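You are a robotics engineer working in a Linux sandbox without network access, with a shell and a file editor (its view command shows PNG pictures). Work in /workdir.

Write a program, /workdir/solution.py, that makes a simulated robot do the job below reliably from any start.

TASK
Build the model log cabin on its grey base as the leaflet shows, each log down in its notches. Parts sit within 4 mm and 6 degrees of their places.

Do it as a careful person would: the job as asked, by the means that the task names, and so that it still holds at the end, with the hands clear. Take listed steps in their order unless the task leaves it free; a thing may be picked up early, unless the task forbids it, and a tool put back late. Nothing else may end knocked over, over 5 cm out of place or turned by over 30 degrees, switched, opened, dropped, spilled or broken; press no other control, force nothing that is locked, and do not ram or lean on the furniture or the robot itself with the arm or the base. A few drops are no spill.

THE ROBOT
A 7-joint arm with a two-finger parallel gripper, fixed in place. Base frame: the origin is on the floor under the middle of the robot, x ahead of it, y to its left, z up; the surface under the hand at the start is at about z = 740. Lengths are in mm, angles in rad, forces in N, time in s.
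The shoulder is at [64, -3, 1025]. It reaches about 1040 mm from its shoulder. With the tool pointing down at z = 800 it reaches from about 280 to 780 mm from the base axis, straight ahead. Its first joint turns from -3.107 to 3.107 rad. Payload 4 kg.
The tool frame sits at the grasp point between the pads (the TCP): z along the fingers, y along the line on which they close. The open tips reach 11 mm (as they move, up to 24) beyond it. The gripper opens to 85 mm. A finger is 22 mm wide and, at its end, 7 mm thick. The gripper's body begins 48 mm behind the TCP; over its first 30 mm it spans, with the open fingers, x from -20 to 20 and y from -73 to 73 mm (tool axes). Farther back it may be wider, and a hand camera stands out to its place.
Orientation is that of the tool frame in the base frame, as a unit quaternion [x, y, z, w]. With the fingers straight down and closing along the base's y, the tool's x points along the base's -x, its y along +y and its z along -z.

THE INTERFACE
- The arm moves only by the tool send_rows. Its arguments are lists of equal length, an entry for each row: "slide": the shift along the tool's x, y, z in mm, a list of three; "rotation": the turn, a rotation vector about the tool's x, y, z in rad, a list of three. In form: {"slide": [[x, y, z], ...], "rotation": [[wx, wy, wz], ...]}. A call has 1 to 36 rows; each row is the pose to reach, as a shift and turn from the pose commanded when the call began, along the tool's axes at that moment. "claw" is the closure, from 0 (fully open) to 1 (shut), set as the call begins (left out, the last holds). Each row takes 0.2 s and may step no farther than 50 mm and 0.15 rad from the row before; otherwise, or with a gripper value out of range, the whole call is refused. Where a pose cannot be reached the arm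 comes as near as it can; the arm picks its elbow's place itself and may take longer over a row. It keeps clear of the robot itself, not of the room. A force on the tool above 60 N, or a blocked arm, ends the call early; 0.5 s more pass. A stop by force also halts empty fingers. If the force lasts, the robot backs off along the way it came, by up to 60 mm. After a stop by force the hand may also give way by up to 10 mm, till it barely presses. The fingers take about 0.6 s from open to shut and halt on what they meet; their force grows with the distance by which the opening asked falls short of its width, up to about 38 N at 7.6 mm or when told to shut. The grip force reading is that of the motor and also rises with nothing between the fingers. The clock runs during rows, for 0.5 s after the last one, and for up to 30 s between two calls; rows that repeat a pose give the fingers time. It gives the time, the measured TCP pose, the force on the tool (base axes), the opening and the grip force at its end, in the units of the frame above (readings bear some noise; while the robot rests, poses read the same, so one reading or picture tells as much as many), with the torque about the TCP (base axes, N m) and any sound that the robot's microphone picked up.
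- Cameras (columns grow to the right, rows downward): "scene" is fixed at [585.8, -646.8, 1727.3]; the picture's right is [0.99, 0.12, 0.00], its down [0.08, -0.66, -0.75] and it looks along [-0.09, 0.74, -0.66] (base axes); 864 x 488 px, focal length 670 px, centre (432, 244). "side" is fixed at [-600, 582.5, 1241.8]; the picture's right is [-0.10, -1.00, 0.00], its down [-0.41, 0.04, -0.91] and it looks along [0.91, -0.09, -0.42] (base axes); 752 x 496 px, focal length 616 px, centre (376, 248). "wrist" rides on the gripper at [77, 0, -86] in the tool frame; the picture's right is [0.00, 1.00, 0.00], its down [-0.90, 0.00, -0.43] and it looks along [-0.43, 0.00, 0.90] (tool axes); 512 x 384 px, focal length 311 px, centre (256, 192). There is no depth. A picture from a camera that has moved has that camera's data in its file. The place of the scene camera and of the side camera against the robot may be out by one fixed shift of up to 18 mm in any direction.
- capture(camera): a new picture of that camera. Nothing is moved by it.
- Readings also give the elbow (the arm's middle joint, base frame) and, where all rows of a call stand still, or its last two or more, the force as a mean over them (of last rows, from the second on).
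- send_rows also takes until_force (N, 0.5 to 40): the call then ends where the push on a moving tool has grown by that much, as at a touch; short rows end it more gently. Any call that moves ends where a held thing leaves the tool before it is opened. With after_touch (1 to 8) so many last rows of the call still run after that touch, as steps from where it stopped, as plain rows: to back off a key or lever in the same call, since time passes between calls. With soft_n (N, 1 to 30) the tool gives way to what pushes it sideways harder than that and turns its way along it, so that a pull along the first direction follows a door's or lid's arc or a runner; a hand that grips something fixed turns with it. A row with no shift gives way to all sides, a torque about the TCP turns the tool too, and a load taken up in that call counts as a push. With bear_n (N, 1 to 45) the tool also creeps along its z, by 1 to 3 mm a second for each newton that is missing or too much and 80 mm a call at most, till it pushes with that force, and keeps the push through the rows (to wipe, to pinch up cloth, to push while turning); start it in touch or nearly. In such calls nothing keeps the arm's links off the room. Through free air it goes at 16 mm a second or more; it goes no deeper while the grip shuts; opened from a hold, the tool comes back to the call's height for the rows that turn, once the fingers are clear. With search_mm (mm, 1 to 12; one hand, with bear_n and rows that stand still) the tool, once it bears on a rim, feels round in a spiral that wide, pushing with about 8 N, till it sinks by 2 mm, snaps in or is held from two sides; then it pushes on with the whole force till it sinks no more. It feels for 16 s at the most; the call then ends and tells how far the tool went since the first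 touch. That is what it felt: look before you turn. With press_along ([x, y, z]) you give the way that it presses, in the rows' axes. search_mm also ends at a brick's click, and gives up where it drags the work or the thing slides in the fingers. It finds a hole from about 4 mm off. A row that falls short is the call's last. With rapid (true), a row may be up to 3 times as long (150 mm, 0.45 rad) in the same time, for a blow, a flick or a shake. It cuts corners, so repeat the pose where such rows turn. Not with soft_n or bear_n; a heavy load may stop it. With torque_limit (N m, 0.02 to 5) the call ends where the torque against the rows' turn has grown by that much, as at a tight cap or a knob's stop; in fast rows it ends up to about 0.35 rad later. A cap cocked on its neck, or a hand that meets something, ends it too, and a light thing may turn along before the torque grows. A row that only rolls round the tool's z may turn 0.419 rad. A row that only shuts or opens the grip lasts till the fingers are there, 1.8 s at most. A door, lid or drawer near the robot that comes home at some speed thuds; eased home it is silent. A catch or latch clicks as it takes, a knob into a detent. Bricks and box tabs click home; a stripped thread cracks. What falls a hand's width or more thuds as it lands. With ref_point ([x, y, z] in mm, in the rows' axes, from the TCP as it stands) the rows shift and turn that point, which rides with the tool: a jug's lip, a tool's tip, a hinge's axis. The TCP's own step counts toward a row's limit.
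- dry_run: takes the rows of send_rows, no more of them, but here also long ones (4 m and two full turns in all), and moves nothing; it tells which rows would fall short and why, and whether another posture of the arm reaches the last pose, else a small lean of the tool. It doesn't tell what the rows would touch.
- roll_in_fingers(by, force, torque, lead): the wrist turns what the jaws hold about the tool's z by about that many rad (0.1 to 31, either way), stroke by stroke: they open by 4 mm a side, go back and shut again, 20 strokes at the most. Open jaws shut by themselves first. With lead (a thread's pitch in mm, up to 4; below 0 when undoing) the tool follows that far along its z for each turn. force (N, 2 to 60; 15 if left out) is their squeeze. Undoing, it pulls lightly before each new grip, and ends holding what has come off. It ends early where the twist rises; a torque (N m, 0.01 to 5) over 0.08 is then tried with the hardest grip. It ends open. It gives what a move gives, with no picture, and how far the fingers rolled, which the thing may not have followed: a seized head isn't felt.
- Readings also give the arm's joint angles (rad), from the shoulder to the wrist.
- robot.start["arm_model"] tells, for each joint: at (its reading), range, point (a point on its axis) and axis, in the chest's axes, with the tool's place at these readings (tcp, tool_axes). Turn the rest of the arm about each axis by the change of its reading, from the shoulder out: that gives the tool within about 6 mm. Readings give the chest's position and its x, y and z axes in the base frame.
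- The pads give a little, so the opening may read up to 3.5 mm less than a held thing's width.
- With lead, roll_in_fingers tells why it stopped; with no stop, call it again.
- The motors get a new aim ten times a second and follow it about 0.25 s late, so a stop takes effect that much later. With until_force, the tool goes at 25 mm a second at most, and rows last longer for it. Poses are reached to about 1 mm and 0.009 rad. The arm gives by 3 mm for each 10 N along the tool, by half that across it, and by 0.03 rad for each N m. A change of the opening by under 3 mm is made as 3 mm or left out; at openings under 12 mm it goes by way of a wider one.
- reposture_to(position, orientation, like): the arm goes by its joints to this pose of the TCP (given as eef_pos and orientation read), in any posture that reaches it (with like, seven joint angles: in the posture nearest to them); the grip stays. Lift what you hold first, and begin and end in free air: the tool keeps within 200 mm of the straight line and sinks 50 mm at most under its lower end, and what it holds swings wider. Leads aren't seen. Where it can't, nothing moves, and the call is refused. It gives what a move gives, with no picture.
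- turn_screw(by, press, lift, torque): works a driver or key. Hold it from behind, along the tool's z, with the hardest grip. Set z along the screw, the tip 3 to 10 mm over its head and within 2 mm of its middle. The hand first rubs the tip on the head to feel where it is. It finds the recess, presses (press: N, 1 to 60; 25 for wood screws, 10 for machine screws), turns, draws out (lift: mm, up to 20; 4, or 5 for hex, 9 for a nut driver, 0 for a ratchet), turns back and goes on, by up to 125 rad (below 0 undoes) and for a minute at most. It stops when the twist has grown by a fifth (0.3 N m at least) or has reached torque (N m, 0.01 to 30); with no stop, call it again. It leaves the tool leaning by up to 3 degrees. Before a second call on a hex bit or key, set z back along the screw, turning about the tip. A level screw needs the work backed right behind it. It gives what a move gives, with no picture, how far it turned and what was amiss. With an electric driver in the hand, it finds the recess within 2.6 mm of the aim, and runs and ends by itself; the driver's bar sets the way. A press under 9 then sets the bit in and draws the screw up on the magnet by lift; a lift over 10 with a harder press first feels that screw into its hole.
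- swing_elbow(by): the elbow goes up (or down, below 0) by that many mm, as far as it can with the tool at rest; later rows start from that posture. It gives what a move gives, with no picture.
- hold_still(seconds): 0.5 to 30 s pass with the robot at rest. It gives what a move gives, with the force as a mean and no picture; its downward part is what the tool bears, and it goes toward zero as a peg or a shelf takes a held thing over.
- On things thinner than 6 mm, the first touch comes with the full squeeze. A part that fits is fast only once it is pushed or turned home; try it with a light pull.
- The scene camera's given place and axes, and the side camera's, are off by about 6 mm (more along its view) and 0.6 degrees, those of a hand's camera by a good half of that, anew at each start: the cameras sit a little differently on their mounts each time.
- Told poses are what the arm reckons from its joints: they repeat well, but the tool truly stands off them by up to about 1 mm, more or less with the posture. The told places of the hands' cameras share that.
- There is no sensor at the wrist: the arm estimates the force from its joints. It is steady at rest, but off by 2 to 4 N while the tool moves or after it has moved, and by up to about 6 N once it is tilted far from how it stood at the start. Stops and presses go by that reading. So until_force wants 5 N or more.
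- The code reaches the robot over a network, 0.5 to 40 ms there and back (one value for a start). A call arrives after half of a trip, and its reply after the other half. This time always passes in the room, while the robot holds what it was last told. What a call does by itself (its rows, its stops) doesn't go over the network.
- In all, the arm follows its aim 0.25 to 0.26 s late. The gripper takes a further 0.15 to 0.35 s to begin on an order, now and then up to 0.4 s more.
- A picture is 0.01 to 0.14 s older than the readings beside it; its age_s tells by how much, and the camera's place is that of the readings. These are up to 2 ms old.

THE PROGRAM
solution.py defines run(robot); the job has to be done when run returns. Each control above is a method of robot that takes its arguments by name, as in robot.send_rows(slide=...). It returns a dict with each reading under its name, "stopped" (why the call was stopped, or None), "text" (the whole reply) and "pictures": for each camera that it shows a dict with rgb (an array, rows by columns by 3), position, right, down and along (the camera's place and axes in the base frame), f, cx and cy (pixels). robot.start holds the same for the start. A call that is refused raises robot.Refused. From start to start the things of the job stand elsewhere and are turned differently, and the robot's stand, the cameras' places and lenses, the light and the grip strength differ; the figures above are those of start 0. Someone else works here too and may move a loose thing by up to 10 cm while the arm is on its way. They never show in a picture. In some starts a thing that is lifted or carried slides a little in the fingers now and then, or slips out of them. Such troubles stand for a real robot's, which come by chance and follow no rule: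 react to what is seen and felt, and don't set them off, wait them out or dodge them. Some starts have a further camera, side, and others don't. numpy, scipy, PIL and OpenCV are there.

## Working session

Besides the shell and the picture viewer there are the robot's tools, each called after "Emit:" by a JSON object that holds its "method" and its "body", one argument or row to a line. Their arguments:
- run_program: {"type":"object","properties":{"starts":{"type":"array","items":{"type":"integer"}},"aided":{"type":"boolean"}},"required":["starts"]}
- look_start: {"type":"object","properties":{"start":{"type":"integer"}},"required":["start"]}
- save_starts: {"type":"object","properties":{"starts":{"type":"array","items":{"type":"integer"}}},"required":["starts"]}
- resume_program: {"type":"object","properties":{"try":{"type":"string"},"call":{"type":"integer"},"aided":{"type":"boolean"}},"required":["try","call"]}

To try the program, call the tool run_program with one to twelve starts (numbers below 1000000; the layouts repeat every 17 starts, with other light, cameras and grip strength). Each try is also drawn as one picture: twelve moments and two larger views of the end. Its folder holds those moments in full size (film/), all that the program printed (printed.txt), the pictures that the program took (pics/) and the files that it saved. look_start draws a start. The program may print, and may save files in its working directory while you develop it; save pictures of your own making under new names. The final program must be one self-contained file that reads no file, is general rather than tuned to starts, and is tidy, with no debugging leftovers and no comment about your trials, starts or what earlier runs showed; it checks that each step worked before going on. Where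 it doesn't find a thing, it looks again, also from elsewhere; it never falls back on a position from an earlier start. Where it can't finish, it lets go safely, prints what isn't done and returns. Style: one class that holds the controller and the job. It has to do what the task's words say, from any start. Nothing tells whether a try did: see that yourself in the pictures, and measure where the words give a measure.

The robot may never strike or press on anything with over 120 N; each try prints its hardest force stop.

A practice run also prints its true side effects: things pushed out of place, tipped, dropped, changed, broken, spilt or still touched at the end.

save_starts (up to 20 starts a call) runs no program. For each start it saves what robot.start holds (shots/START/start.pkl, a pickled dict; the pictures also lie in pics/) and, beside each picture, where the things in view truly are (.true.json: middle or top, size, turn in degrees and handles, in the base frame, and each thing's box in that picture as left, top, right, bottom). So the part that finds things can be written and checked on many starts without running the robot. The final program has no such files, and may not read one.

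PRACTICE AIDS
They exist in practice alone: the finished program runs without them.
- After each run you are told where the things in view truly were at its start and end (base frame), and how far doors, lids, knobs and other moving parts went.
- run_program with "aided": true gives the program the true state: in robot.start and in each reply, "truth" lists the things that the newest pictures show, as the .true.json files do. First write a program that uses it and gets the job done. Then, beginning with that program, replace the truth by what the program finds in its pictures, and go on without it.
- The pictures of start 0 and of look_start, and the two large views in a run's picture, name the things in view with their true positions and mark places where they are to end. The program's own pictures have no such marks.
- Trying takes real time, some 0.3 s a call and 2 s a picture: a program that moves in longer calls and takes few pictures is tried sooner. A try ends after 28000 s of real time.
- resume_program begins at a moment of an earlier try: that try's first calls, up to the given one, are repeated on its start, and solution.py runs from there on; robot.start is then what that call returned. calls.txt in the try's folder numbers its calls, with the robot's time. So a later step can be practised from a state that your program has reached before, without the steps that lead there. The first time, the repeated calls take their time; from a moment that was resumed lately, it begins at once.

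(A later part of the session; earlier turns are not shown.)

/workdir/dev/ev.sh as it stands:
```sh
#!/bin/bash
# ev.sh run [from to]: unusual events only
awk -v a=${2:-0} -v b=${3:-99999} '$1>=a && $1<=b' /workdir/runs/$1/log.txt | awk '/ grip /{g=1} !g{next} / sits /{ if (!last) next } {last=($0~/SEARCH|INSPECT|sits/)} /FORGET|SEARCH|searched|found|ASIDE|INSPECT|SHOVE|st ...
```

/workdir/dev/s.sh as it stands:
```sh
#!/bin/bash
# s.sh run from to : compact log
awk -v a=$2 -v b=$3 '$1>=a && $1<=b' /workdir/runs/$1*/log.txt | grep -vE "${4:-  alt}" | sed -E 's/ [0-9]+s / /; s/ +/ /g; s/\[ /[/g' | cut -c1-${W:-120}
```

Emit:
{"method": "run_program", "body": {
  "starts": [28,18,19,20,21,22,23,24,27]
}}

```text
start 28: the program ran to its end; ended at 1525 s after 829 calls; force stops 1, the hardest at 60 N; side effects: none; picture: runs/017_start28/film.png
truly, at the start (base frame, mm): cabin base middle [636.0, 86.0, 752.0], turned -83.0 degrees; cabin door middle [484.0, -55.0, 767.0], turned -101.0 degrees; cross log middle [549.0, 267.0, 751.0], turned 0.0 degrees; cross log middle [494.0, 332.0, 751.0], turned 3.0 degrees; long log middle [376.0, -193.0, 751.0], turned 88.0 degrees; short log middle [541.0, -339.0, 751.0], turned 75.0 degrees; short log middle [802.0, -207.0, 751.0], turned 50.0 degrees; cross log middle [493.0, 395.0, 751.0], turned 0.0 degrees; cross log middle [474.0, 442.0, 751.0], turned -6.0 degrees; long log middle [467.0, -204.0, 751.0], turned -83.0 degrees; short log middle [641.0, -387.0, 751.0], turned 110.0 degrees; short log middle [413.0, -394.0, 751.0], turned 104.0 degrees; cross log middle [465.0, 645.0, 751.0], turned 28.0 degrees; cross log middle [486.0, 530.0, 751.0], turned 25.0 degrees; long log middle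 [526.0, -150.0, 751.0], turned -90.0 degrees; long log middle [588.0, -183.0, 751.0], turned -93.0 degrees
truly, at the end (base frame, mm): cabin base middle [636.0, 86.0, 752.0], turned -83.0 degrees; cabin door middle [594.0, 82.0, 781.0], turned -84.0 degrees; cross log middle [633.0, 156.0, 765.0], turned 7.0 degrees; cross log middle [649.0, 17.0, 765.0], turned 6.0 degrees; long log middle [689.0, 92.0, 820.0], turned -83.0 degrees; short log middle [601.0, 22.0, 776.0], turned -83.0 degrees; short log middle [601.0, 22.0, 798.0], turned -84.0 degrees; cross log middle [634.0, 156.0, 787.0], turned 6.0 degrees; cross log middle [650.0, 17.0, 787.0], turned 6.0 degrees; long log middle [594.0, 81.0, 820.0], turned 97.0 degrees; short log middle [588.0, 141.0, 798.0], turned 97.0 degrees; short log middle [587.0, 140.0, 776.0], turned 97.0 degrees; cross log middle [650.0, 17.0, 809.0], turned 6.0 degrees; cross log middle [634.0, 156.0, 809.0], turned 6.0 degrees; long log middle [689.0, 91.0, 776.0], turned 96.0 degrees; long log middle [690.0, 92.0, 798.0], turned 97.0 degrees
Not finished: the door cannot be grasped. Not in place: door (step 1), cross log (step 2), short log (step 3), short log (step 3), cross log (step 4), short log (step 5), cross log (step 6), long log (step 7), long log (step 7), gable (step 8), beam (step 9), chimney (step 11).

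start 18: the program ran to its end; ended at 663 s after 390 calls; force stops 0; side effects: none; picture: runs/017_start18/film.png
truly, at the start (base frame, mm): cabin base middle [492.0, 355.0, 752.0], turned -39.0 degrees; cabin door middle [368.0, 245.0, 767.0], turned -73.0 degrees; cross log middle [216.0, 674.0, 751.0], turned 146.0 degrees; cross log middle [230.0, 354.0, 751.0], turned 67.0 degrees; long log middle [544.0, -34.0, 751.0], turned -52.0 degrees; short log middle [811.0, -115.0, 751.0], turned -153.0 degrees; short log middle [660.0, -115.0, 751.0], turned -159.0 degrees; cross log middle [176.0, 417.0, 751.0], turned 51.0 degrees; cross log middle [31.0, 640.0, 751.0], turned 176.0 degrees; long log middle [546.0, 51.0, 751.0], turned -45.0 degrees; short log middle [767.0, -38.0, 751.0], turned 53.0 degrees; short log middle [881.0, 6.0, 751.0], turned -13.0 degrees; cross log middle [127.0, 534.0, 751.0], turned 49.0 degrees; cross log middle [62.0, 543.0, 751.0], turned 45.0 degrees; long log middle [595.0, 87.0, 751.0], turned -43.0 degrees; long log middle [611.0, 134.0, 751.0], turned -43.0 degrees
truly, at the end (base frame, mm): cabin base middle [492.0, 355.0, 752.0], turned -39.0 degrees; cabin door middle [465.0, 322.0, 781.0], turned 141.0 degrees; cross log middle [550.0, 316.0, 787.0], turned 51.0 degrees; cross log middle [441.0, 403.0, 765.0], turned 52.0 degrees; long log middle [526.0, 397.0, 820.0], turned -39.0 degrees; short log middle [512.0, 285.0, 798.0], turned -40.0 degrees; short log middle [511.0, 285.0, 776.0], turned -39.0 degrees; cross log middle [550.0, 316.0, 765.0], turned 51.0 degrees; cross log middle [550.0, 315.0, 809.0], turned 51.0 degrees; long log middle [465.0, 322.0, 820.0], turned -39.0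 degrees; short log middle [420.0, 359.0, 776.0], turned 141.0 degrees; short log middle [419.0, 360.0, 798.0], turned 141.0 degrees; cross log middle [441.0, 404.0, 787.0], turned 52.0 degrees; cross log middle [441.0, 404.0, 809.0], turned 51.0 degrees; long log middle [526.0, 397.0, 798.0], turned -39.0 degrees; long log middle [525.0, 397.0, 776.0], turned -39.0 degrees
The cabin is built.

start 19: the program ran to its end; ended at 3 s after 4 calls; force stops 0; side effects: none; picture: runs/017_start19/film.png
truly, at the start (base frame, mm): cabin base middle [476.0, 360.0, 752.0], turned -36.0 degrees; cabin door middle [440.0, 175.0, 767.0], turned -72.0 degrees; cross log middle [216.0, 394.0, 751.0], turned -49.0 degrees; cross log middle [83.0, 380.0, 751.0], turned -47.0 degrees; long log middle [509.0, 5.0, 751.0], turned -57.0 degrees; short log middle [696.0, -146.0, 751.0], turned -140.0 degrees; short log middle [750.0, -30.0, 751.0], turned -159.0 degrees; cross log middle [358.0, 269.0, 751.0], turned 141.0 degrees; cross log middle [139.0, 488.0, 751.0], turned 39.0 degrees; long log middle [549.0, 58.0, 751.0], turned -39.0 degrees; short log middle [795.0, 120.0, 751.0], turned -164.0 degrees; short log middle [744.0, 259.0, 751.0], turned -40.0 degrees; cross log middle [80.0, 633.0, 751.0], turned 45.0 degrees; cross log middle [108.0, 560.0, 751.0], turned 38.0 degrees; long log middle [584.0, 89.0, 751.0], turned -45.0 degrees; long log middle [615.0, 140.0, 751.0], turned -34.0 degrees
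truly, at the end (base frame, mm): cabin base middle [476.0, 360.0, 752.0], turned -36.0 degrees; cabin door middle [440.0, 175.0, 767.0], turned -72.0 degrees; cross log middle [216.0, 394.0, 751.0], turned -49.0 degrees; cross log middle [83.0, 380.0, 751.0], turned -47.0 degrees; long log middle [509.0, 5.0, 751.0], turned -57.0 degrees; short log middle [696.0, -146.0, 751.0], turned -140.0 degrees; short log middle [750.0, -30.0, 751.0], turned -159.0 degrees; cross log middle [358.0, 269.0, 751.0], turned 141.0 degrees; cross log middle [139.0, 488.0, 751.0], turned 39.0 degrees; long log middle [549.0, 58.0, 751.0], turned -39.0 degrees; short log middle [795.0, 120.0, 751.0], turned -164.0 degrees; short log middle [744.0, 259.0, 751.0], turned -40.0 degrees; cross log middle [80.0, 633.0, 751.0], turned 45.0 degrees; cross log middle [108.0, 560.0, 751.0], turned 38.0 degrees; long log middle [584.0, 89.0, 751.0], turned -45.0 degrees; long log middle [615.0, 140.0, 751.0], turned -34.0 degrees
Not finished: it found no way there; nothing moved. Not in place: door (step 1), cross log (step 2), cross log (step 2), short log (step 3), short log (step 3), long log (step 3), cross log (step 4), cross log (step 4), short log (step 5), short log (step 5), long log (step 5), cross log (step 6), cross log (step 6), long log (step 7), long log (step 7), gable (step 8), gable (step 8), beam (step 9), roof (step 10), chimney (step 11).

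start 20: the program ran to its end; ended at 750 s after 422 calls; force stops 0; side effects: none; picture: runs/017_start20/film.png
truly, at the start (base frame, mm): cabin base middle [709.0, 25.0, 752.0], turned -4.0 degrees; cabin door middle [528.0, -94.0, 767.0], turned -108.0 degrees; cross log middle [529.0, 166.0, 751.0], turned 0.0 degrees; cross log middle [541.0, 226.0, 751.0], turned 174.0 degrees; long log middle [450.0, -279.0, 751.0], turned -88.0 degrees; short log middle [485.0, -441.0, 751.0], turned -57.0 degrees; short log middle [614.0, -470.0, 751.0], turned -108.0 degrees; cross log middle [550.0, 281.0, 751.0], turned -8.0 degrees; cross log middle [548.0, 358.0, 751.0], turned 168.0 degrees; long log middle [503.0, -252.0, 751.0], turned -91.0 degrees; short log middle [724.0, -321.0, 751.0], turned 99.0 degrees; short log middle [499.0, -569.0, 751.0], turned 174.0 degrees; cross log middle [486.0, 529.0, 751.0], turned -46.0 degrees; cross log middle [625.0, 523.0, 751.0], turned -114.0 degrees; long log middle [578.0, -298.0, 751.0], turned -90.0 degrees; long log middle [627.0, -274.0, 751.0], turned -86.0 degrees
truly, at the end (base frame, mm): cabin base middle [709.0, 25.0, 752.0], turned -4.0 degrees; cabin door middle [705.0, -17.0, 781.0], turned 176.0 degrees; cross log middle [640.0, 36.0, 765.0], turned 86.0 degrees; cross log middle [779.0, 25.0, 765.0], turned -95.0 degrees; long log middle [714.0, 79.0, 820.0], turned -4.0 degrees; short log middle [765.0, -21.0, 776.0], turned -5.0 degrees; short log middle [646.0, -12.0, 798.0], turned 176.0 degrees; cross log middle [639.0, 36.0, 787.0], turned 86.0 degrees; cross log middle [779.0, 25.0, 809.0], turned 85.0 degrees; long log middle [713.0, 79.0, 798.0], turned -5.0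 degrees; short log middle [646.0, -13.0, 776.0], turned 176.0 degrees; short log middle [765.0, -22.0, 798.0], turned -4.0 degrees; cross log middle [640.0, 37.0, 809.0], turned -95.0 degrees; cross log middle [779.0, 25.0, 787.0], turned -94.0 degrees; long log middle [706.0, -17.0, 820.0], turned -4.0 degrees; long log middle [713.0, 79.0, 776.0], turned -4.0 degrees
The cabin is built.

start 21: the program ran to its end; ended at 787 s after 439 calls; force stops 0; side effects: none; picture: runs/017_start21/film.png
truly, at the start (base frame, mm): cabin base middle [724.0, 124.0, 752.0], turned 95.0 degrees; cabin door middle [551.0, 136.0, 767.0], turned -121.0 degrees; cross log middle [504.0, 276.0, 751.0], turned -3.0 degrees; cross log middle [582.0, 340.0, 751.0], turned -172.0 degrees; long log middle [451.0, -186.0, 751.0], turned -91.0 degrees; short log middle [455.0, -351.0, 751.0], turned 111.0 degrees; short log middle [566.0, -411.0, 751.0], turned -147.0 degrees; cross log middle [568.0, 417.0, 751.0], turned 22.0 degrees; cross log middle [579.0, 620.0, 751.0], turned -175.0 degrees; long log middle [526.0, -186.0, 751.0], turned -85.0 degrees; short log middle [750.0, -283.0, 751.0], turned -130.0 degrees; short log middle [558.0, -334.0, 751.0], turned 1.0 degrees; cross log middle [488.0, 495.0, 751.0], turned 2.0 degrees; cross log middle [640.0, 562.0, 751.0], turned -2.0 degrees; long log middle [600.0, -161.0, 751.0], turned -87.0 degrees; long log middle [667.0, -372.0, 751.0], turned 88.0 degrees
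truly, at the end (base frame, mm): cabin base middle [724.0, 124.0, 752.0], turned 95.0 degrees; cabin door middle [766.0, 127.0, 781.0], turned -85.0 degrees; cross log middle [724.0, 54.0, 765.0], turned 5.0 degrees; cross log middle [711.0, 193.0, 765.0], turned -175.0 degrees; long log middle [670.0, 120.0, 798.0], turned 95.0 degrees; short log middle [760.0, 187.0, 776.0], turned 95.0 degrees; short log middle [771.0, 68.0, 798.0], turned -85.0 degrees; cross log middle [724.0, 54.0, 787.0], turned 5.0 degrees; cross log middle [712.0, 194.0, 809.0], turned -175.0 degrees; long log middle [670.0, 120.0, 776.0], turned 95.0 degrees; short log middle [760.0, 187.0, 798.0], turned 95.0 degrees; short log middle [770.0, 68.0, 776.0], turned -85.0 degrees; cross log middle [712.0, 193.0, 787.0], turned 5.0 degrees; cross log middle [724.0, 54.0, 809.0], turned 5.0 degrees; long log middle [670.0, 120.0, 820.0], turned 95.0 degrees; long log middle [765.0, 128.0, 820.0], turned -85.0 degrees
The cabin is built.

start 22: the program ran to its end; ended at 685 s after 388 calls; force stops 0; side effects: none; picture: runs/017_start22/film.png
truly, at the start (base frame, mm): cabin base middle [437.0, 513.0, 752.0], turned 150.0 degrees; cabin door middle [357.0, 307.0, 767.0], turned -22.0 degrees; cross log middle [170.0, 488.0, 751.0], turned 48.0 degrees; cross log middle [138.0, 527.0, 751.0], turned 40.0 degrees; long log middle [445.0, 140.0, 751.0], turned -45.0 degrees; short log middle [853.0, 225.0, 751.0], turned 136.0 degrees; short log middle [659.0, -7.0, 751.0], turned 82.0 degrees; cross log middle [82.0, 563.0, 751.0], turned 47.0 degrees; cross log middle [70.0, 617.0, 751.0], turned 46.0 degrees; long log middle [475.0, 192.0, 751.0], turned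 -45.0 degrees; short log middle [698.0, 231.0, 751.0], turned -38.0 degrees; short log middle [562.0, 28.0, 751.0], turned -72.0 degrees; cross log middle [8.0, 645.0, 751.0], turned 33.0 degrees; cross log middle [-54.0, 760.0, 751.0], turned -25.0 degrees; long log middle [529.0, 231.0, 751.0], turned -48.0 degrees; long log middle [552.0, 269.0, 751.0], turned -45.0 degrees
truly, at the end (base frame, mm): cabin base middle [437.0, 513.0, 752.0], turned 150.0 degrees; cabin door middle [458.0, 549.0, 781.0], turned -30.0 degrees; cross log middle [495.0, 473.0, 765.0], turned 60.0 degrees; cross log middle [374.0, 543.0, 765.0], turned 60.0 degrees; long log middle [411.0, 467.0, 798.0], turned -30.0 degrees; short log middle [406.0, 580.0, 798.0], turned 150.0 degrees; short log middle [510.0, 520.0, 798.0], turned -30.0 degrees; cross log middle [495.0, 474.0, 787.0], turned 60.0 degrees; cross log middle [374.0, 544.0, 787.0], turned 60.0 degrees; long log middle [411.0, 467.0, 776.0], turned -30.0 degrees; short log middle [510.0, 520.0, 776.0], turned -30.0 degrees; short log middle [407.0, 579.0, 776.0], turned 150.0 degrees; cross log middle [495.0, 474.0, 809.0], turned 60.0 degrees; cross log middle [374.0, 544.0, 809.0], turned -120.0 degrees; long log middle [459.0, 550.0, 820.0], turned -30.0 degrees; long log middle [410.0, 467.0, 820.0], turned -30.0 degrees
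The cabin is built.

start 23: the program ran to its end; ended at 3 s after 4 calls; force stops 0; side effects: none; picture: runs/017_start23/film.png
truly, at the start (base frame, mm): cabin base middle [482.0, 495.0, 752.0], turned 134.0 degrees; cabin door middle [337.0, 282.0, 767.0], turned -40.0 degrees; cross log middle [333.0, 379.0, 751.0], turned 36.0 degrees; cross log middle [260.0, 449.0, 751.0], turned 14.0 degrees; long log middle [497.0, 72.0, 751.0], turned -49.0 degrees; short log middle [686.0, -9.0, 751.0], turned 28.0 degrees; short log middle [860.0, 121.0, 751.0], turned -167.0 degrees; cross log middle [158.0, 482.0, 751.0], turned 59.0 degrees; cross log middle [166.0, 570.0, 751.0], turned 47.0 degrees; long log middle [559.0, 149.0, 751.0], turned -37.0 degrees; short log middle [776.0, 192.0, 751.0], turned 33.0 degrees; short log middle [498.0, 293.0, 751.0], turned -129.0 degrees; cross log middle [110.0, 603.0, 751.0], turned 38.0 degrees; cross log middle [64.0, 713.0, 751.0], turned 51.0 degrees; long log middle [744.0, 372.0, 751.0], turned 138.0 degrees; long log middle [621.0, 183.0, 751.0], turned -45.0 degrees
truly, at the end (base frame, mm): cabin base middle [482.0, 495.0, 752.0], turned 134.0 degrees; cabin door middle [337.0, 282.0, 767.0], turned -40.0 degrees; cross log middle [333.0, 379.0, 751.0], turned 36.0 degrees; cross log middle [260.0, 449.0, 751.0], turned 14.0 degrees; long log middle [497.0, 72.0, 751.0], turned -49.0 degrees; short log middle [686.0, -9.0, 751.0], turned 28.0 degrees; short log middle [860.0, 121.0, 751.0], turned -167.0 degrees; cross log middle [158.0, 482.0, 751.0], turned 59.0 degrees; cross log middle [166.0, 570.0, 751.0], turned 47.0 degrees; long log middle [559.0, 149.0, 751.0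], turned -37.0 degrees; short log middle [776.0, 192.0, 751.0], turned 33.0 degrees; short log middle [498.0, 293.0, 751.0], turned -129.0 degrees; cross log middle [110.0, 603.0, 751.0], turned 38.0 degrees; cross log middle [64.0, 713.0, 751.0], turned 51.0 degrees; long log middle [744.0, 372.0, 751.0], turned 138.0 degrees; long log middle [621.0, 183.0, 751.0], turned -45.0 degrees
Not finished: it found no way there; nothing moved. Not in place: door (step 1), cross log (step 2), cross log (step 2), short log (step 3), short log (step 3), long log (step 3), cross log (step 4), cross log (step 4), short log (step 5), short log (step 5), long log (step 5), cross log (step 6), cross log (step 6), long log (step 7), long log (step 7), gable (step 8), gable (step 8), beam (step 9), roof (step 10), chimney (step 11).

start 24: the program ran to its end; ended at 1763 s after 990 calls; force stops 0; side effects: none; picture: runs/017_start24/film.png
truly, at the start (base frame, mm): cabin base middle [570.0, 422.0, 752.0], turned -46.0 degrees; cabin door middle [443.0, 273.0, 767.0], turned -40.0 degrees; cross log middle [375.0, 467.0, 751.0], turned 43.0 degrees; cross log middle [316.0, 483.0, 751.0], turned 41.0 degrees; long log middle [614.0, 51.0, 751.0], turned -46.0 degrees; short log middle [725.0, -61.0, 751.0], turned 153.0 degrees; short log middle [842.0, -51.0, 751.0], turned 7.0 degrees; cross log middle [280.0, 522.0, 751.0], turned 50.0 degrees; cross log middle [305.0, 616.0, 751.0], turned 41.0 degrees; long log middle [636.0, 107.0, 751.0], turned -45.0 degrees; short log middle [842.0, 75.0, 751.0], turned 154.0 degrees; short log middle [794.0, 30.0, 751.0], turned 158.0 degrees; cross log middle [168.0, 620.0, 751.0], turned 26.0 degrees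; cross log middle [92.0, 690.0, 751.0], turned 62.0 degrees; long log middle [650.0, 163.0, 751.0], turned -50.0 degrees; long log middle [718.0, 191.0, 751.0], turned -48.0 degrees
truly, at the end (base frame, mm): cabin base middle [554.0, 411.0, 752.0], turned -41.0 degrees; cabin door middle [548.0, 356.0, 787.0], turned 21.0 degrees; cross log middle [505.0, 461.0, 765.0], turned 49.0 degrees; cross log middle [611.0, 370.0, 765.0], turned 49.0 degrees; long log middle [614.0, 51.0, 751.0], turned -46.0 degrees; short log middle [482.0, 418.0, 776.0], turned 140.0 degrees; short log middle [842.0, -51.0, 751.0], turned 7.0 degrees; cross log middle [280.0, 522.0, 751.0], turned 50.0 degrees; cross log middle [305.0, 616.0, 751.0], turned 41.0 degrees; long log middle [636.0, 107.0, 751.0], turned -45.0 degrees; short log middle [658.0, 264.0, 751.0], turned 110.0 degrees; short log middle [794.0, 30.0, 751.0], turned 158.0 degrees; cross log middle [168.0, 620.0, 751.0], turned 26.0 degrees; cross log middle [92.0, 690.0, 751.0], turned 62.0 degrees; long log middle [650.0, 163.0, 751.0], turned -50.0 degrees; long log middle [383.0, 506.0, 751.0], turned 60.0 degrees
Not finished: the door does not go into its place. Not in place: door (step 1), cross log (step 2), cross log (step 2), short log (step 3), short log (step 3), long log (step 3), cross log (step 4), cross log (step 4), short log (step 5), short log (step 5), long log (step 5), cross log (step 6), cross log (step 6), long log (step 7), long log (step 7), gable (step 8), gable (step 8), beam (step 9), roof (step 10), chimney (step 11).

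start 27: the program ran to its end; ended at 664 s after 393 calls; force stops 0; side effects: none; picture: runs/017_start27/film.png
truly, at the start (base frame, mm): cabin base middle [388.0, 442.0, 752.0], turned 46.0 degrees; cabin door middle [349.0, 248.0, 767.0], turned -48.0 degrees; cross log middle [172.0, 434.0, 751.0], turned 46.0 degrees; cross log middle [113.0, 464.0, 751.0], turned 42.0 degrees; long log middle [398.0, 109.0, 751.0], turned 127.0 degrees; short log middle [721.0, 32.0, 751.0], turned -130.0 degrees; short log middle [556.0, -23.0, 751.0], turned -55.0 degrees; cross log middle [203.0, 555.0, 751.0], turned -44.0 degrees; cross log middle [78.0, 490.0, 751.0], turned 44.0 degrees; long log middle [472.0, 135.0, 751.0], turned -47.0 degrees; short log middle [625.0, 71.0, 751.0], turned -122.0 degrees; short log middle [797.0, 230.0, 751.0], turned -70.0 degrees; cross log middle [42.0, 569.0, 751.0], turned 59.0 degrees; cross log middle [-41.0, 671.0, 751.0], turned 64.0 degrees; long log middle [480.0, 207.0, 751.0], turned -41.0 degrees; long log middle [547.0, 218.0, 751.0], turned -40.0 degrees
truly, at the end (base frame, mm): cabin base middle [388.0, 442.0, 752.0], turned 46.0 degrees; cabin door middle [419.0, 413.0, 781.0], turned 46.0 degrees; cross log middle [335.0, 395.0, 765.0], turned 137.0 degrees; cross log middle [335.0, 395.0, 809.0], turned 136.0 degrees; long log middle [349.0, 479.0, 820.0], turned -134.0 degrees; short log middle [377.0, 370.0, 798.0], turned -133.0 degrees; short log middle [460.0, 456.0, 776.0], turned 47.0 degrees; cross log middle [432.0, 497.0, 765.0], turned -43.0 degrees; cross log middle [432.0, 497.0, 809.0], turned 136.0 degrees; long log middle [419.0, 413.0, 820.0], turned 46.0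 degrees; short log middle [378.0, 370.0, 776.0], turned -133.0 degrees; short log middle [459.0, 456.0, 798.0], turned 46.0 degrees; cross log middle [335.0, 396.0, 787.0], turned 137.0 degrees; cross log middle [431.0, 497.0, 787.0], turned 137.0 degrees; long log middle [349.0, 479.0, 776.0], turned 47.0 degrees; long log middle [349.0, 479.0, 798.0], turned 46.0 degrees
The cabin is built.
```

```bash
cd /workdir && dev/ev.sh 017_start28 | head -60; echo; dev/ev.sh 017_start24 | head -50
```

```text
445 stop 5: the force on the tool chang err [-11.52 -0.17 -1.38 0.01 -0.04 -0.14] F [1.7, 0.1, 3.9] 
449 stop 5: the force on the tool chang err [-11.21 -0.62 -0.46 0.02 -0.15 -0.26] F [0.0, 1.4, 5.3] 
450 down 1.1 0.0 11.23 11.29 11.36
453 stop 6: the force on the tool chang err [-10.86 0.38 0.17 -0.1 -0.38 -0.17] F [-0.1, 1.8, 4.8] o
454 down -1.1 0.0 11.14 11.28 11.37
457 stop 5: the force on the tool chang err [-10.99 -0.25 -0.87 0.36 -0.61 -0.16] F [-0.3, 0.7, 5.3]
458 down 0.0 1.1 11.03 11.28 11.42
461 stop 5: the force on the tool chang err [-11.41 0.9 -1.8 -0.11 -0.04 -0.03] F [1.0, 1.5, 5.2] op
462 down 0.0 -1.1 11.38 11.36 11.38
465 stop 6: the force on the tool chang err [-11.16 0.19 -0.03 0.31 -0.2 -0.31] F [-0.4, 0.8, 5.1] o
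466 down 1.1 1.1 11.32 11.43 11.54
469 stop 5: the force on the tool chang err [-11.03 0.29 -0.21 -0.22 -0.05 0.08] F [0.9, 1.5, 5.8] o
470 down 1.1 -1.1 11.13 11.14 11.17
473 stop 6: the force on the tool chang err [-11.05 0.31 -1.92 -0.09 -0.58 -0.64] F [-0.2, 1.0, 3.8]
474 down -1.1 1.1 11.02 11.23 11.45
477 stop 6: the force on the tool chang err [-10.91 0.37 -0.93 0.24 -0.62 -0.05] F [0.7, 1.6, 5.3] o
478 down -1.1 -1.1 10.97 11.2 11.32
481 stop 5: the force on the tool chang err [-11.48 -0.03 -0.15 -0.32 -0.48 -0.52] F [0.4, 1.0, 6.0]
482 down 2.2 0.0 11.02 11.18 11.33
485 stop 6: the force on the tool chang err [-11.18 0.26 -0.44 0.13 -0.72 -0.29] F [1.7, 1.7, 5.5] o
486 down -2.2 0.0 11.07 11.33 11.5
489 stop 5: the force on the tool chang err [-11.27 -0.46 -1.31 0. -0.05 0.09] F [1.3, 1.4, 5.3] ope
490 down 2.2 1.1 11.19 11.24 11.3
493 stop 5: the force on the tool chang err [-10.92 -0.38 -1.51 0.01 -0.05 0.09] F [0.7, 2.1, 5.4] o
494 down 2.2 -1.1 11.27 11.32 11.36
497 stop 5: the force on the tool chang err [-10.88 -0.1 -1.22 0.02 -0.49 -0.17] F [0.5, 1.7, 6.0] o
498 down -2.2 1.1 11.03 11.22 11.34
501 stop 5: the force on the tool chang err [-10.97 -0.35 -0.06 -0.11 -0.5 -0.06] F [0.4, 0.1, 3.6] 
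502 down -2.2 -1.1 10.99 11.2 11.31
503 ASIDE
509 INSPECT
517 FORGET beam [642.69 85.26 872.95]
517 FORGET gable [634.53 155.09 829.92]
517 FORGET long log [690.66 90.42 818.98]
517 FORGET long log [595.13 79.99 818.93]
517 FORGET cross log [635.37 154.76 807.92]
517 FORGET short log [588.53 138.8 796.9 ]
517 FORGET cross log [635.55 154.78 785.93]
517 FORGET short log [601.42 20.93 774.95]
517 FORGET short log [588.61 138.33 774.9 ]
517 FORGET cross log [635.49 154.62 763.93]
517 FORGET door [594.98 79.94 779.93]
525 SEARCH 4 ['gable', 'long log', 'cross log', 'short log', 'beam', 'door']
525 FORGET chimney [593.36 -131.15 749.95]
525 found door 0.19 [805.54 262.24 746.39] [-0.02 0.99 -0.1 ]
525 found chimney 0.48 [603.28 -130.58 759.83] [-0.01 -0.02 1. ]
525 searched ['gable', 'long log', 'cross log', 'short log', 'beam']
533 SEARCH 4 ['gable', 'long log', 'cross log', 'short log', 'beam']
533 FORGET door [805.54 262.24 746.39]
533 searched ['gable', 'long log', 'cross log', 'short log', 'beam', 'door']
541 SEARCH 4 ['gable', 'long log', 'cross log', 'short log', 'beam', 'door']
541 found door 0.23 [800.02 249.24 745.47] [-0.12 0.98 -0.13]
541 searched ['gable', 'long log', 'cross log', 'short log', 'beam']
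549 SEARCH 4 ['gable', 'long log', 'cross log', 'short log', 'beam']
549 searched ['gable', 'long log', 'cross log', 'short log', 'beam']
557 SEARCH 4 ['gable', 'long log', 'cross log', 'short log', 'beam']
557 searched ['gable', 'long log', 'cross log', 'short log', 'beam']
612 SEARCH 27 ['gable', 'long log', 'cross log', 'short log', 'beam']
612 searched ['gable', 'long log', 'cross log', 'short log', 'beam']
679 SEARCH 33 ['gable', 'long log', 'cross log', 'short log', 'beam']

145 stop 3: the force on the tool chang err [2.22 1.74 -11.87 -0.25 -0.39 -0.2 ] F [-2.4, 1.9, 0.5] 
146 down 1.1 0.0 11.99 9.52 10.21
149 stop 5: the force on the tool chang err [0.21 -0.29 -9.01 0.33 -0.14 -0.07] F [-2.4, 1.5, -0.4] 
150 down -1.1 0.0 9.28 9.28 9.76
153 stop 4: the force on the tool chang err [0.3 0.07 -9.13 0.26 -0.06 -0.19] F [-2.3, 1.7, -0.6] op
154 down 0.0 1.1 9.17 9.17 9.48
157 stop 5: the force on the tool chang err [-0.4 0.26 -9.26 -0.07 0.08 0.35] F [-2.6, 2.5, -0.6] op
158 down 0.0 -1.1 9.07 9.08 9.09
161 stop 5: the force on the tool chang err [0.35 -0.57 -9.15 0.18 0.09 -0.18] F [-3.3, 2.4, 0.5] op
162 down 1.1 1.1 9.29 9.29 9.41
165 stop 5: the force on the tool chang err [-0.94 0.15 -9.35 -0.08 0.07 -0.21] F [-1.3, 2.9, 2.2] o
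166 down 1.1 -1.1 9.1 11.71 13.07
169 stop 5: the force on the tool chang err [-1.4 -1.48 -9. 0.32 0.47 0.06] F [-2.3, 1.9, 1.1] open 
170 down -1.1 1.1 9.37 11.4 12.7
173 stop 5: the force on the tool chang err [0.1 -0.68 -11.44 0.34 0.28 -0.04] F [-0.6, 1.8, 0.4] op
174 down -1.1 -1.1 11.47 11.12 11.42
177 stop 4: the force on the tool chang err [1. 0.85 -11.17 0. 0.09 -0.03] F [-2.2, 1.9, 0.7] open 2
178 down 2.2 0.0 10.97 11.49 11.79
181 stop 5: the force on the tool chang err [-1.49 -1.42 -9.92 0.54 0.09 0.02] F [-1.9, -1.2, -0.3] 
182 down -2.2 0.0 9.98 10.62 11.82
185 stop 5: the force on the tool chang err [-2.24 -1.02 -11.94 0.14 -0.29 0.15] F [-4.1, 0.4, 0.6] 
186 down 2.2 1.1 11.78 11.66 11.9
189 stop 4: the force on the tool chang err [-0.27 0.04 -8.27 -0.07 0.29 -0.03] F [-1.9, -0.5, 0.1] 
190 down 2.2 -1.1 8.3 11.8 12.67
193 stop 5: the force on the tool chang err [-4.24 -2. -7.26 0.31 0.04 -0.11] F [-2.7, 1.1, -1.1] op
194 down -2.2 1.1 7.02 7.05 7.23
197 stop 4: the force on the tool chang err [-1.48 -0.69 -9.25 -0.02 -0.06 0.16] F [-2.4, 1.7, -0.7]
198 down -2.2 -1.1 9.41 9.4 9.71
199 ASIDE
205 INSPECT
213 FORGET short log [583.65 357.84 775.16]
213 FORGET short log [496.42 437.2 775.18]
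213 FORGET cross log [624.28 386.05 764.14]
213 FORGET door [539.76 397. 780.17]
222 SEARCH 4 ['cross log', 'short log', 'door']
222 found short log 0.52 [658.09 264.85 750.6 ] [0.03 0. 1. ]
222 found short log 0.46 [658.78 264.61 748.86] [0.03 0.52 0.86]
222 searched ['cross log', 'door']
230 SEARCH 4 ['cross log', 'door']
230 found door 0.13 [653.2 581.03 761.57] [-0.99 -0.12 -0.01]
230 searched ['cross log']
279 SEARCH 24 ['cross log']
279 FORGET door [653.2 581.03 761.57]
279 found door 0.16 [327.04 252.19 768.13] [0.11 0.2 0.97]
279 searched ['cross log']
340 SEARCH 30 ['cross log']
340 searched ['cross log']
340 INSPECT
349 FORGET cross log [519.58 479.37 764.25]
357 SEARCH 4 ['cross log']
```

```bash
cd /workdir && W=130 dev/s.sh 017_start28 395 447 | cut -c1-130; echo; W=130 dev/s.sh 017_start24 76 146 | cut -c1-130
```

```text
397 cabin [0.18 -0.09 0.32 0.06 0.02 0.02] 0.51 332.08
397 sits gable 0.53 [-0.15 0.55 0.15 -0.17 -0.01 -0.06] 0.2
397 grip beam True 0.51 0.0 22
403 send None err [0.07 -0.61 -0.15 0.13 -0.29 -0.16] F [1.5, -0.3, 0.5] open 12.1
405 held 0.6 [-0.02 -0.01 0. -0.09 0.01 0.01]
407 held 0.63 [-0.05 0.05 0.03 -0.09 -0. 0.07]
407 cabin [-0.13 0. 0.37 0.02 -0.02 0.01] 0.33 242.0
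409 held 0.61 [-0.04 0.04 0.03 -0.11 -0. 0.09]
409 cabin [-0.06 0.05 0.48 0.04 -0.02 -0.05] 0.33 179.38
411 held 0.6 [-0.03 0.04 0.02 -0.11 0. 0.08]
411 down 0.0 0.0 -0.49 -0.51 -0.36
414 cabin [-0.01 -0.2 0.38 0.01 0.01 -0.01] 0.35 242.98
414 sits beam 0.36 [0. 0.16 0.32 1.51 0.13 0.16] 0.69
414 grip roof True 0.75 0.0 24
420 send None err [-0.73 0.34 0.06 0.15 -0.1 0.31] F [-0.2, 0.9, 3.4] open 13.9
422 held 0.66 [0.19 0.15 1.39 -0.04 0.08 0.17]
424 held 0.68 [-0.08 0.06 -0.16 0.08 0.07 0. ]
424 cabin [0. 0. 0. 0. 0. -0.] 0.0 0.0
426 held 0.67 [-0.05 0.03 -0.11 0.05 0.05 -0.03]
426 cabin [0. 0. 0. 0. 0. -0.] 0.0 0.0
428 held 0.67 [-0.06 -0. -0.02 0.03 0.06 0.02]
428 down 0.0 0.0 0.69 0.76 0.95
431 cabin [0. 0. 0. 0. 0. -0.] 0.0 0.0
431 sits roof 0.68 [-0.05 -0.06 0.48 -0.04 -0.01 0.27] 0.56
431 grip chimney True 5.24 0.0 32
432 elbow 1299.9 1323.0 1328.75 0.37 None
436 confirm chimney True [437.61 80.69 752.14] [-0.03 -0.55 -2.2 -0.52 -0. -0. ] 0.04
438 send None err [-0.24 0.43 0.39 -0.01 -0.02 -0.06] F [0.9, 0.0, 1.7] open 21.9
440 held 0.43 [3.58 -0.01 1.63 0. -2.11 -0.12]
442 held 0.0 [0. -0. -0. -0. -0. 0.]
442 cabin [0. 0. 0. 0. 0. -0.] 0.0 0.0
444 held 0.0 [0. 0. 0. -0. -0. -0.]
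444 cabin [0. 0. 0. 0. 0. -0.] 0.0 0.0
445 send stopped in row 5: the force on the tool chang err [-11.52 -0.17 -1.38 0.01 -0.04 -0.14] F [1.7, 0.1, 3.9] open 21.9
446 held 0.0 [-0. -0. -0. -0. -0. 0.]
446 down 0.0 0.0 11.32 11.33 11.35

76 cabin [0.16 -0.35 0.24 0.01 0.02 -0.04] 0.53 524.62
76 sits cross log 0.58 [-0.05 0.13 0.09 -0.15 -0.18 0.4 ] 0.35
76 grip cross log True 0.24 0.0 32
82 send None err [-0.35 -0.08 0.11 0.12 0.04 0.13] F [-2.3, 0.4, 1.9] open 22.1
84 held 0.59 [-0.05 0.15 0.03 0.06 0.05 0.07]
86 held 0.5 [0.02 0.16 0.05 0.02 0.04 0.04]
86 cabin [-0.47 0.11 0.17 -0.01 0.01 0.15] 0.55 335.33
88 held 0.51 [0.04 0.14 0.09 0.01 0.03 0. ]
88 cabin [-0.28 0.04 0.17 -0.01 0.01 0.06] 0.56 273.28
90 held 0.6 [0.19 0.16 1.1 0.01 -0.69 0.12]
90 down 0.0 0.0 0.08 1.08 2.01
93 cabin [0.36 0.01 0.23 -0. -0.01 -0.03] 0.5 480.93
93 sits cross log 0.57 [-0.03 0.22 -0.18 -0.02 -0.25 -0.03] 0.51
93 grip short log True 0.77 0.0 32
99 send None err [0. -0.08 0.18 0.23 -0.05 -0.05] F [-2.4, 1.8, 0.3] open 22.1
101 held 0.46 [0.45 -0.34 0.66 0.06 1.22 -0.27]
103 held 0.52 [-0.03 0.06 -0.04 -0.12 0.02 -0.03]
103 cabin [0.67 0.07 -0.05 -0.01 0. -0.08] 0.46 346.42
105 held 0.58 [-0.06 -0. -0.04 -0.14 0.01 0.03]
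105 cabin [0.03 0.09 0.29 0.04 0.03 0.02] 0.49 291.29
107 held 0.55 [-0.08 0.02 -0.04 -0.06 0.01 0.03]
107 down 0.0 0.0 0.77 0.8 0.86
110 cabin [-0.07 -0.22 0.22 -0.03 -0. -0.05] 0.46 443.94
110 sits short log 0.55 [-0.09 -0.22 -0.04 0.24 0.28 0.54] 0.27
110 grip short log True 1.16 0.0 32
116 send None err [-0.12 -0.29 -0.12 -0.07 0.18 -0.13] F [-1.4, -0.5, 1.8] open 22.1
118 held 0.69 [0.52 -0.23 1.6 -0.25 -1.53 0.23]
120 held 0.52 [0.03 -0.09 -0. -0. -0. 0.01]
120 cabin [-1.15 -0.5 0.39 0.01 -0. -0.12] 0.5 393.29
122 held 0.53 [0.11 -0.03 -0.03 0.03 0. -0.01]
122 cabin [-0.12 -0.01 0.48 0.02 -0.01 0.06] 0.52 293.48
124 held 0.62 [0.48 -0.02 -0.57 0.38 -0.39 -0.21]
124 down 0.0 0.0 2.14 1.65 2.02
127 cabin [0.11 0.12 0.31 -0. 0. 0.03] 0.53 468.22
127 sits short log 0.61 [-0.71 -0.15 -0.13 -0.57 0.54 -0.26] 0.58
127 grip long log True 0.59 0.0 32
128 elbow 1204.9 1226.9 1230.2 0.37 None
134 send None err [-0.56 0.01 -0.36 -0.11 -0.04 0.06] F [-2.0, 0.4, 0.8] open 22.1
136 held 0.5 [0.06 -0.17 -0.05 -0.07 -0.01 0.03]
138 held 0.44 [-0.01 0.01 -0.03 -0.04 0. -0.03]
138 cabin [1.13 0.15 0.42 -0. 0.01 0.05] 0.44 152.2
139 send None err [0.67 4.76 -3.58 -0.98 0.12 0.84] F [2.1, 7.5, 0.3] open 23.6
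140 held 0.15 [-0.22 0.4 -2.54 -2.16 5.35 -1.33]
140 cabin [-0.01 0.02 -0.01 -0. 0. 0.01] 0.1 166.45
141 send None err [-2.12 0.66 -2.04 -0.19 0.3 0.21] F [5.9, 6.5, 3.8] open 25.9
142 held 0.1 [-0. -0.01 -0. -0.01 -0. -0. ]
142 down 0.0 0.0 2.13 4.66 13.46
143 send None err [0.51 3.9 -0.63 -0.86 0.18 -0.97] F [-0.5, 1.7, 1.7] open 22.1
144 held 0.59 [-1.96 -0.13 2.47 0.24 -0.82 0.47]
144 cabin [-0.02 0.02 0.03 -0. -0. -0.03] 0.11 124.14
145 send stopped in row 3: the force on the tool chang err [2.22 1.74 -11.87 -0.25 -0.39 -0.2 ] F [-2.4, 1.9, 0.5] open 22.1
146 held 0.4 [-0.26 -0.23 0.03 0.18 0. 0.02]
146 down 1.1 0.0 11.99 9.52 10.21
```

```bash
cd /workdir/dev && python rp.py 017_start24 1.3 136 138 140 142; cp ../tmp/o.png ../tmp/o1.png; python rp.py 017_start28 1.3 434 436 440 442 444 446; grep -n "chimney" ../runs/017_start28/log.txt | head -20 | cut -c1-150
```

```text
36:46 260s tried chimney 0.16 0.14 0.13 0.12 0.11 0.1 0.08 0.08
37:101 292s SEARCH 27 ['chimney']
38:101 333s tried chimney 0.21 0.21 0.21 0.2 0.18 0.15 0.15 0.13
39:101 333s found chimney 0.21 [438.99  82.39 752.18] [-1.    0.01 -0.01]
251:431 742s grip chimney True 5.24 0.0 32
253:436 746s  confirm chimney True [437.61  80.69 752.14] [-0.03 -0.55 -2.2  -0.52 -0.   -0.  ] 0.04
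361:525 849s  confirm chimney False [ 593.36 -131.15  749.95] [-0.  0. -0. -0. -0. -0.] 0.07
362:525 849s FORGET chimney [ 593.36 -131.15  749.95]
370:525 923s tried chimney 0.48 0.47 0.47 0.47 0.47 0.46 0.46 0.3
371:525 923s found chimney 0.48 [ 603.28 -130.58  759.83] [-0.01 -0.02  1.  ]
```

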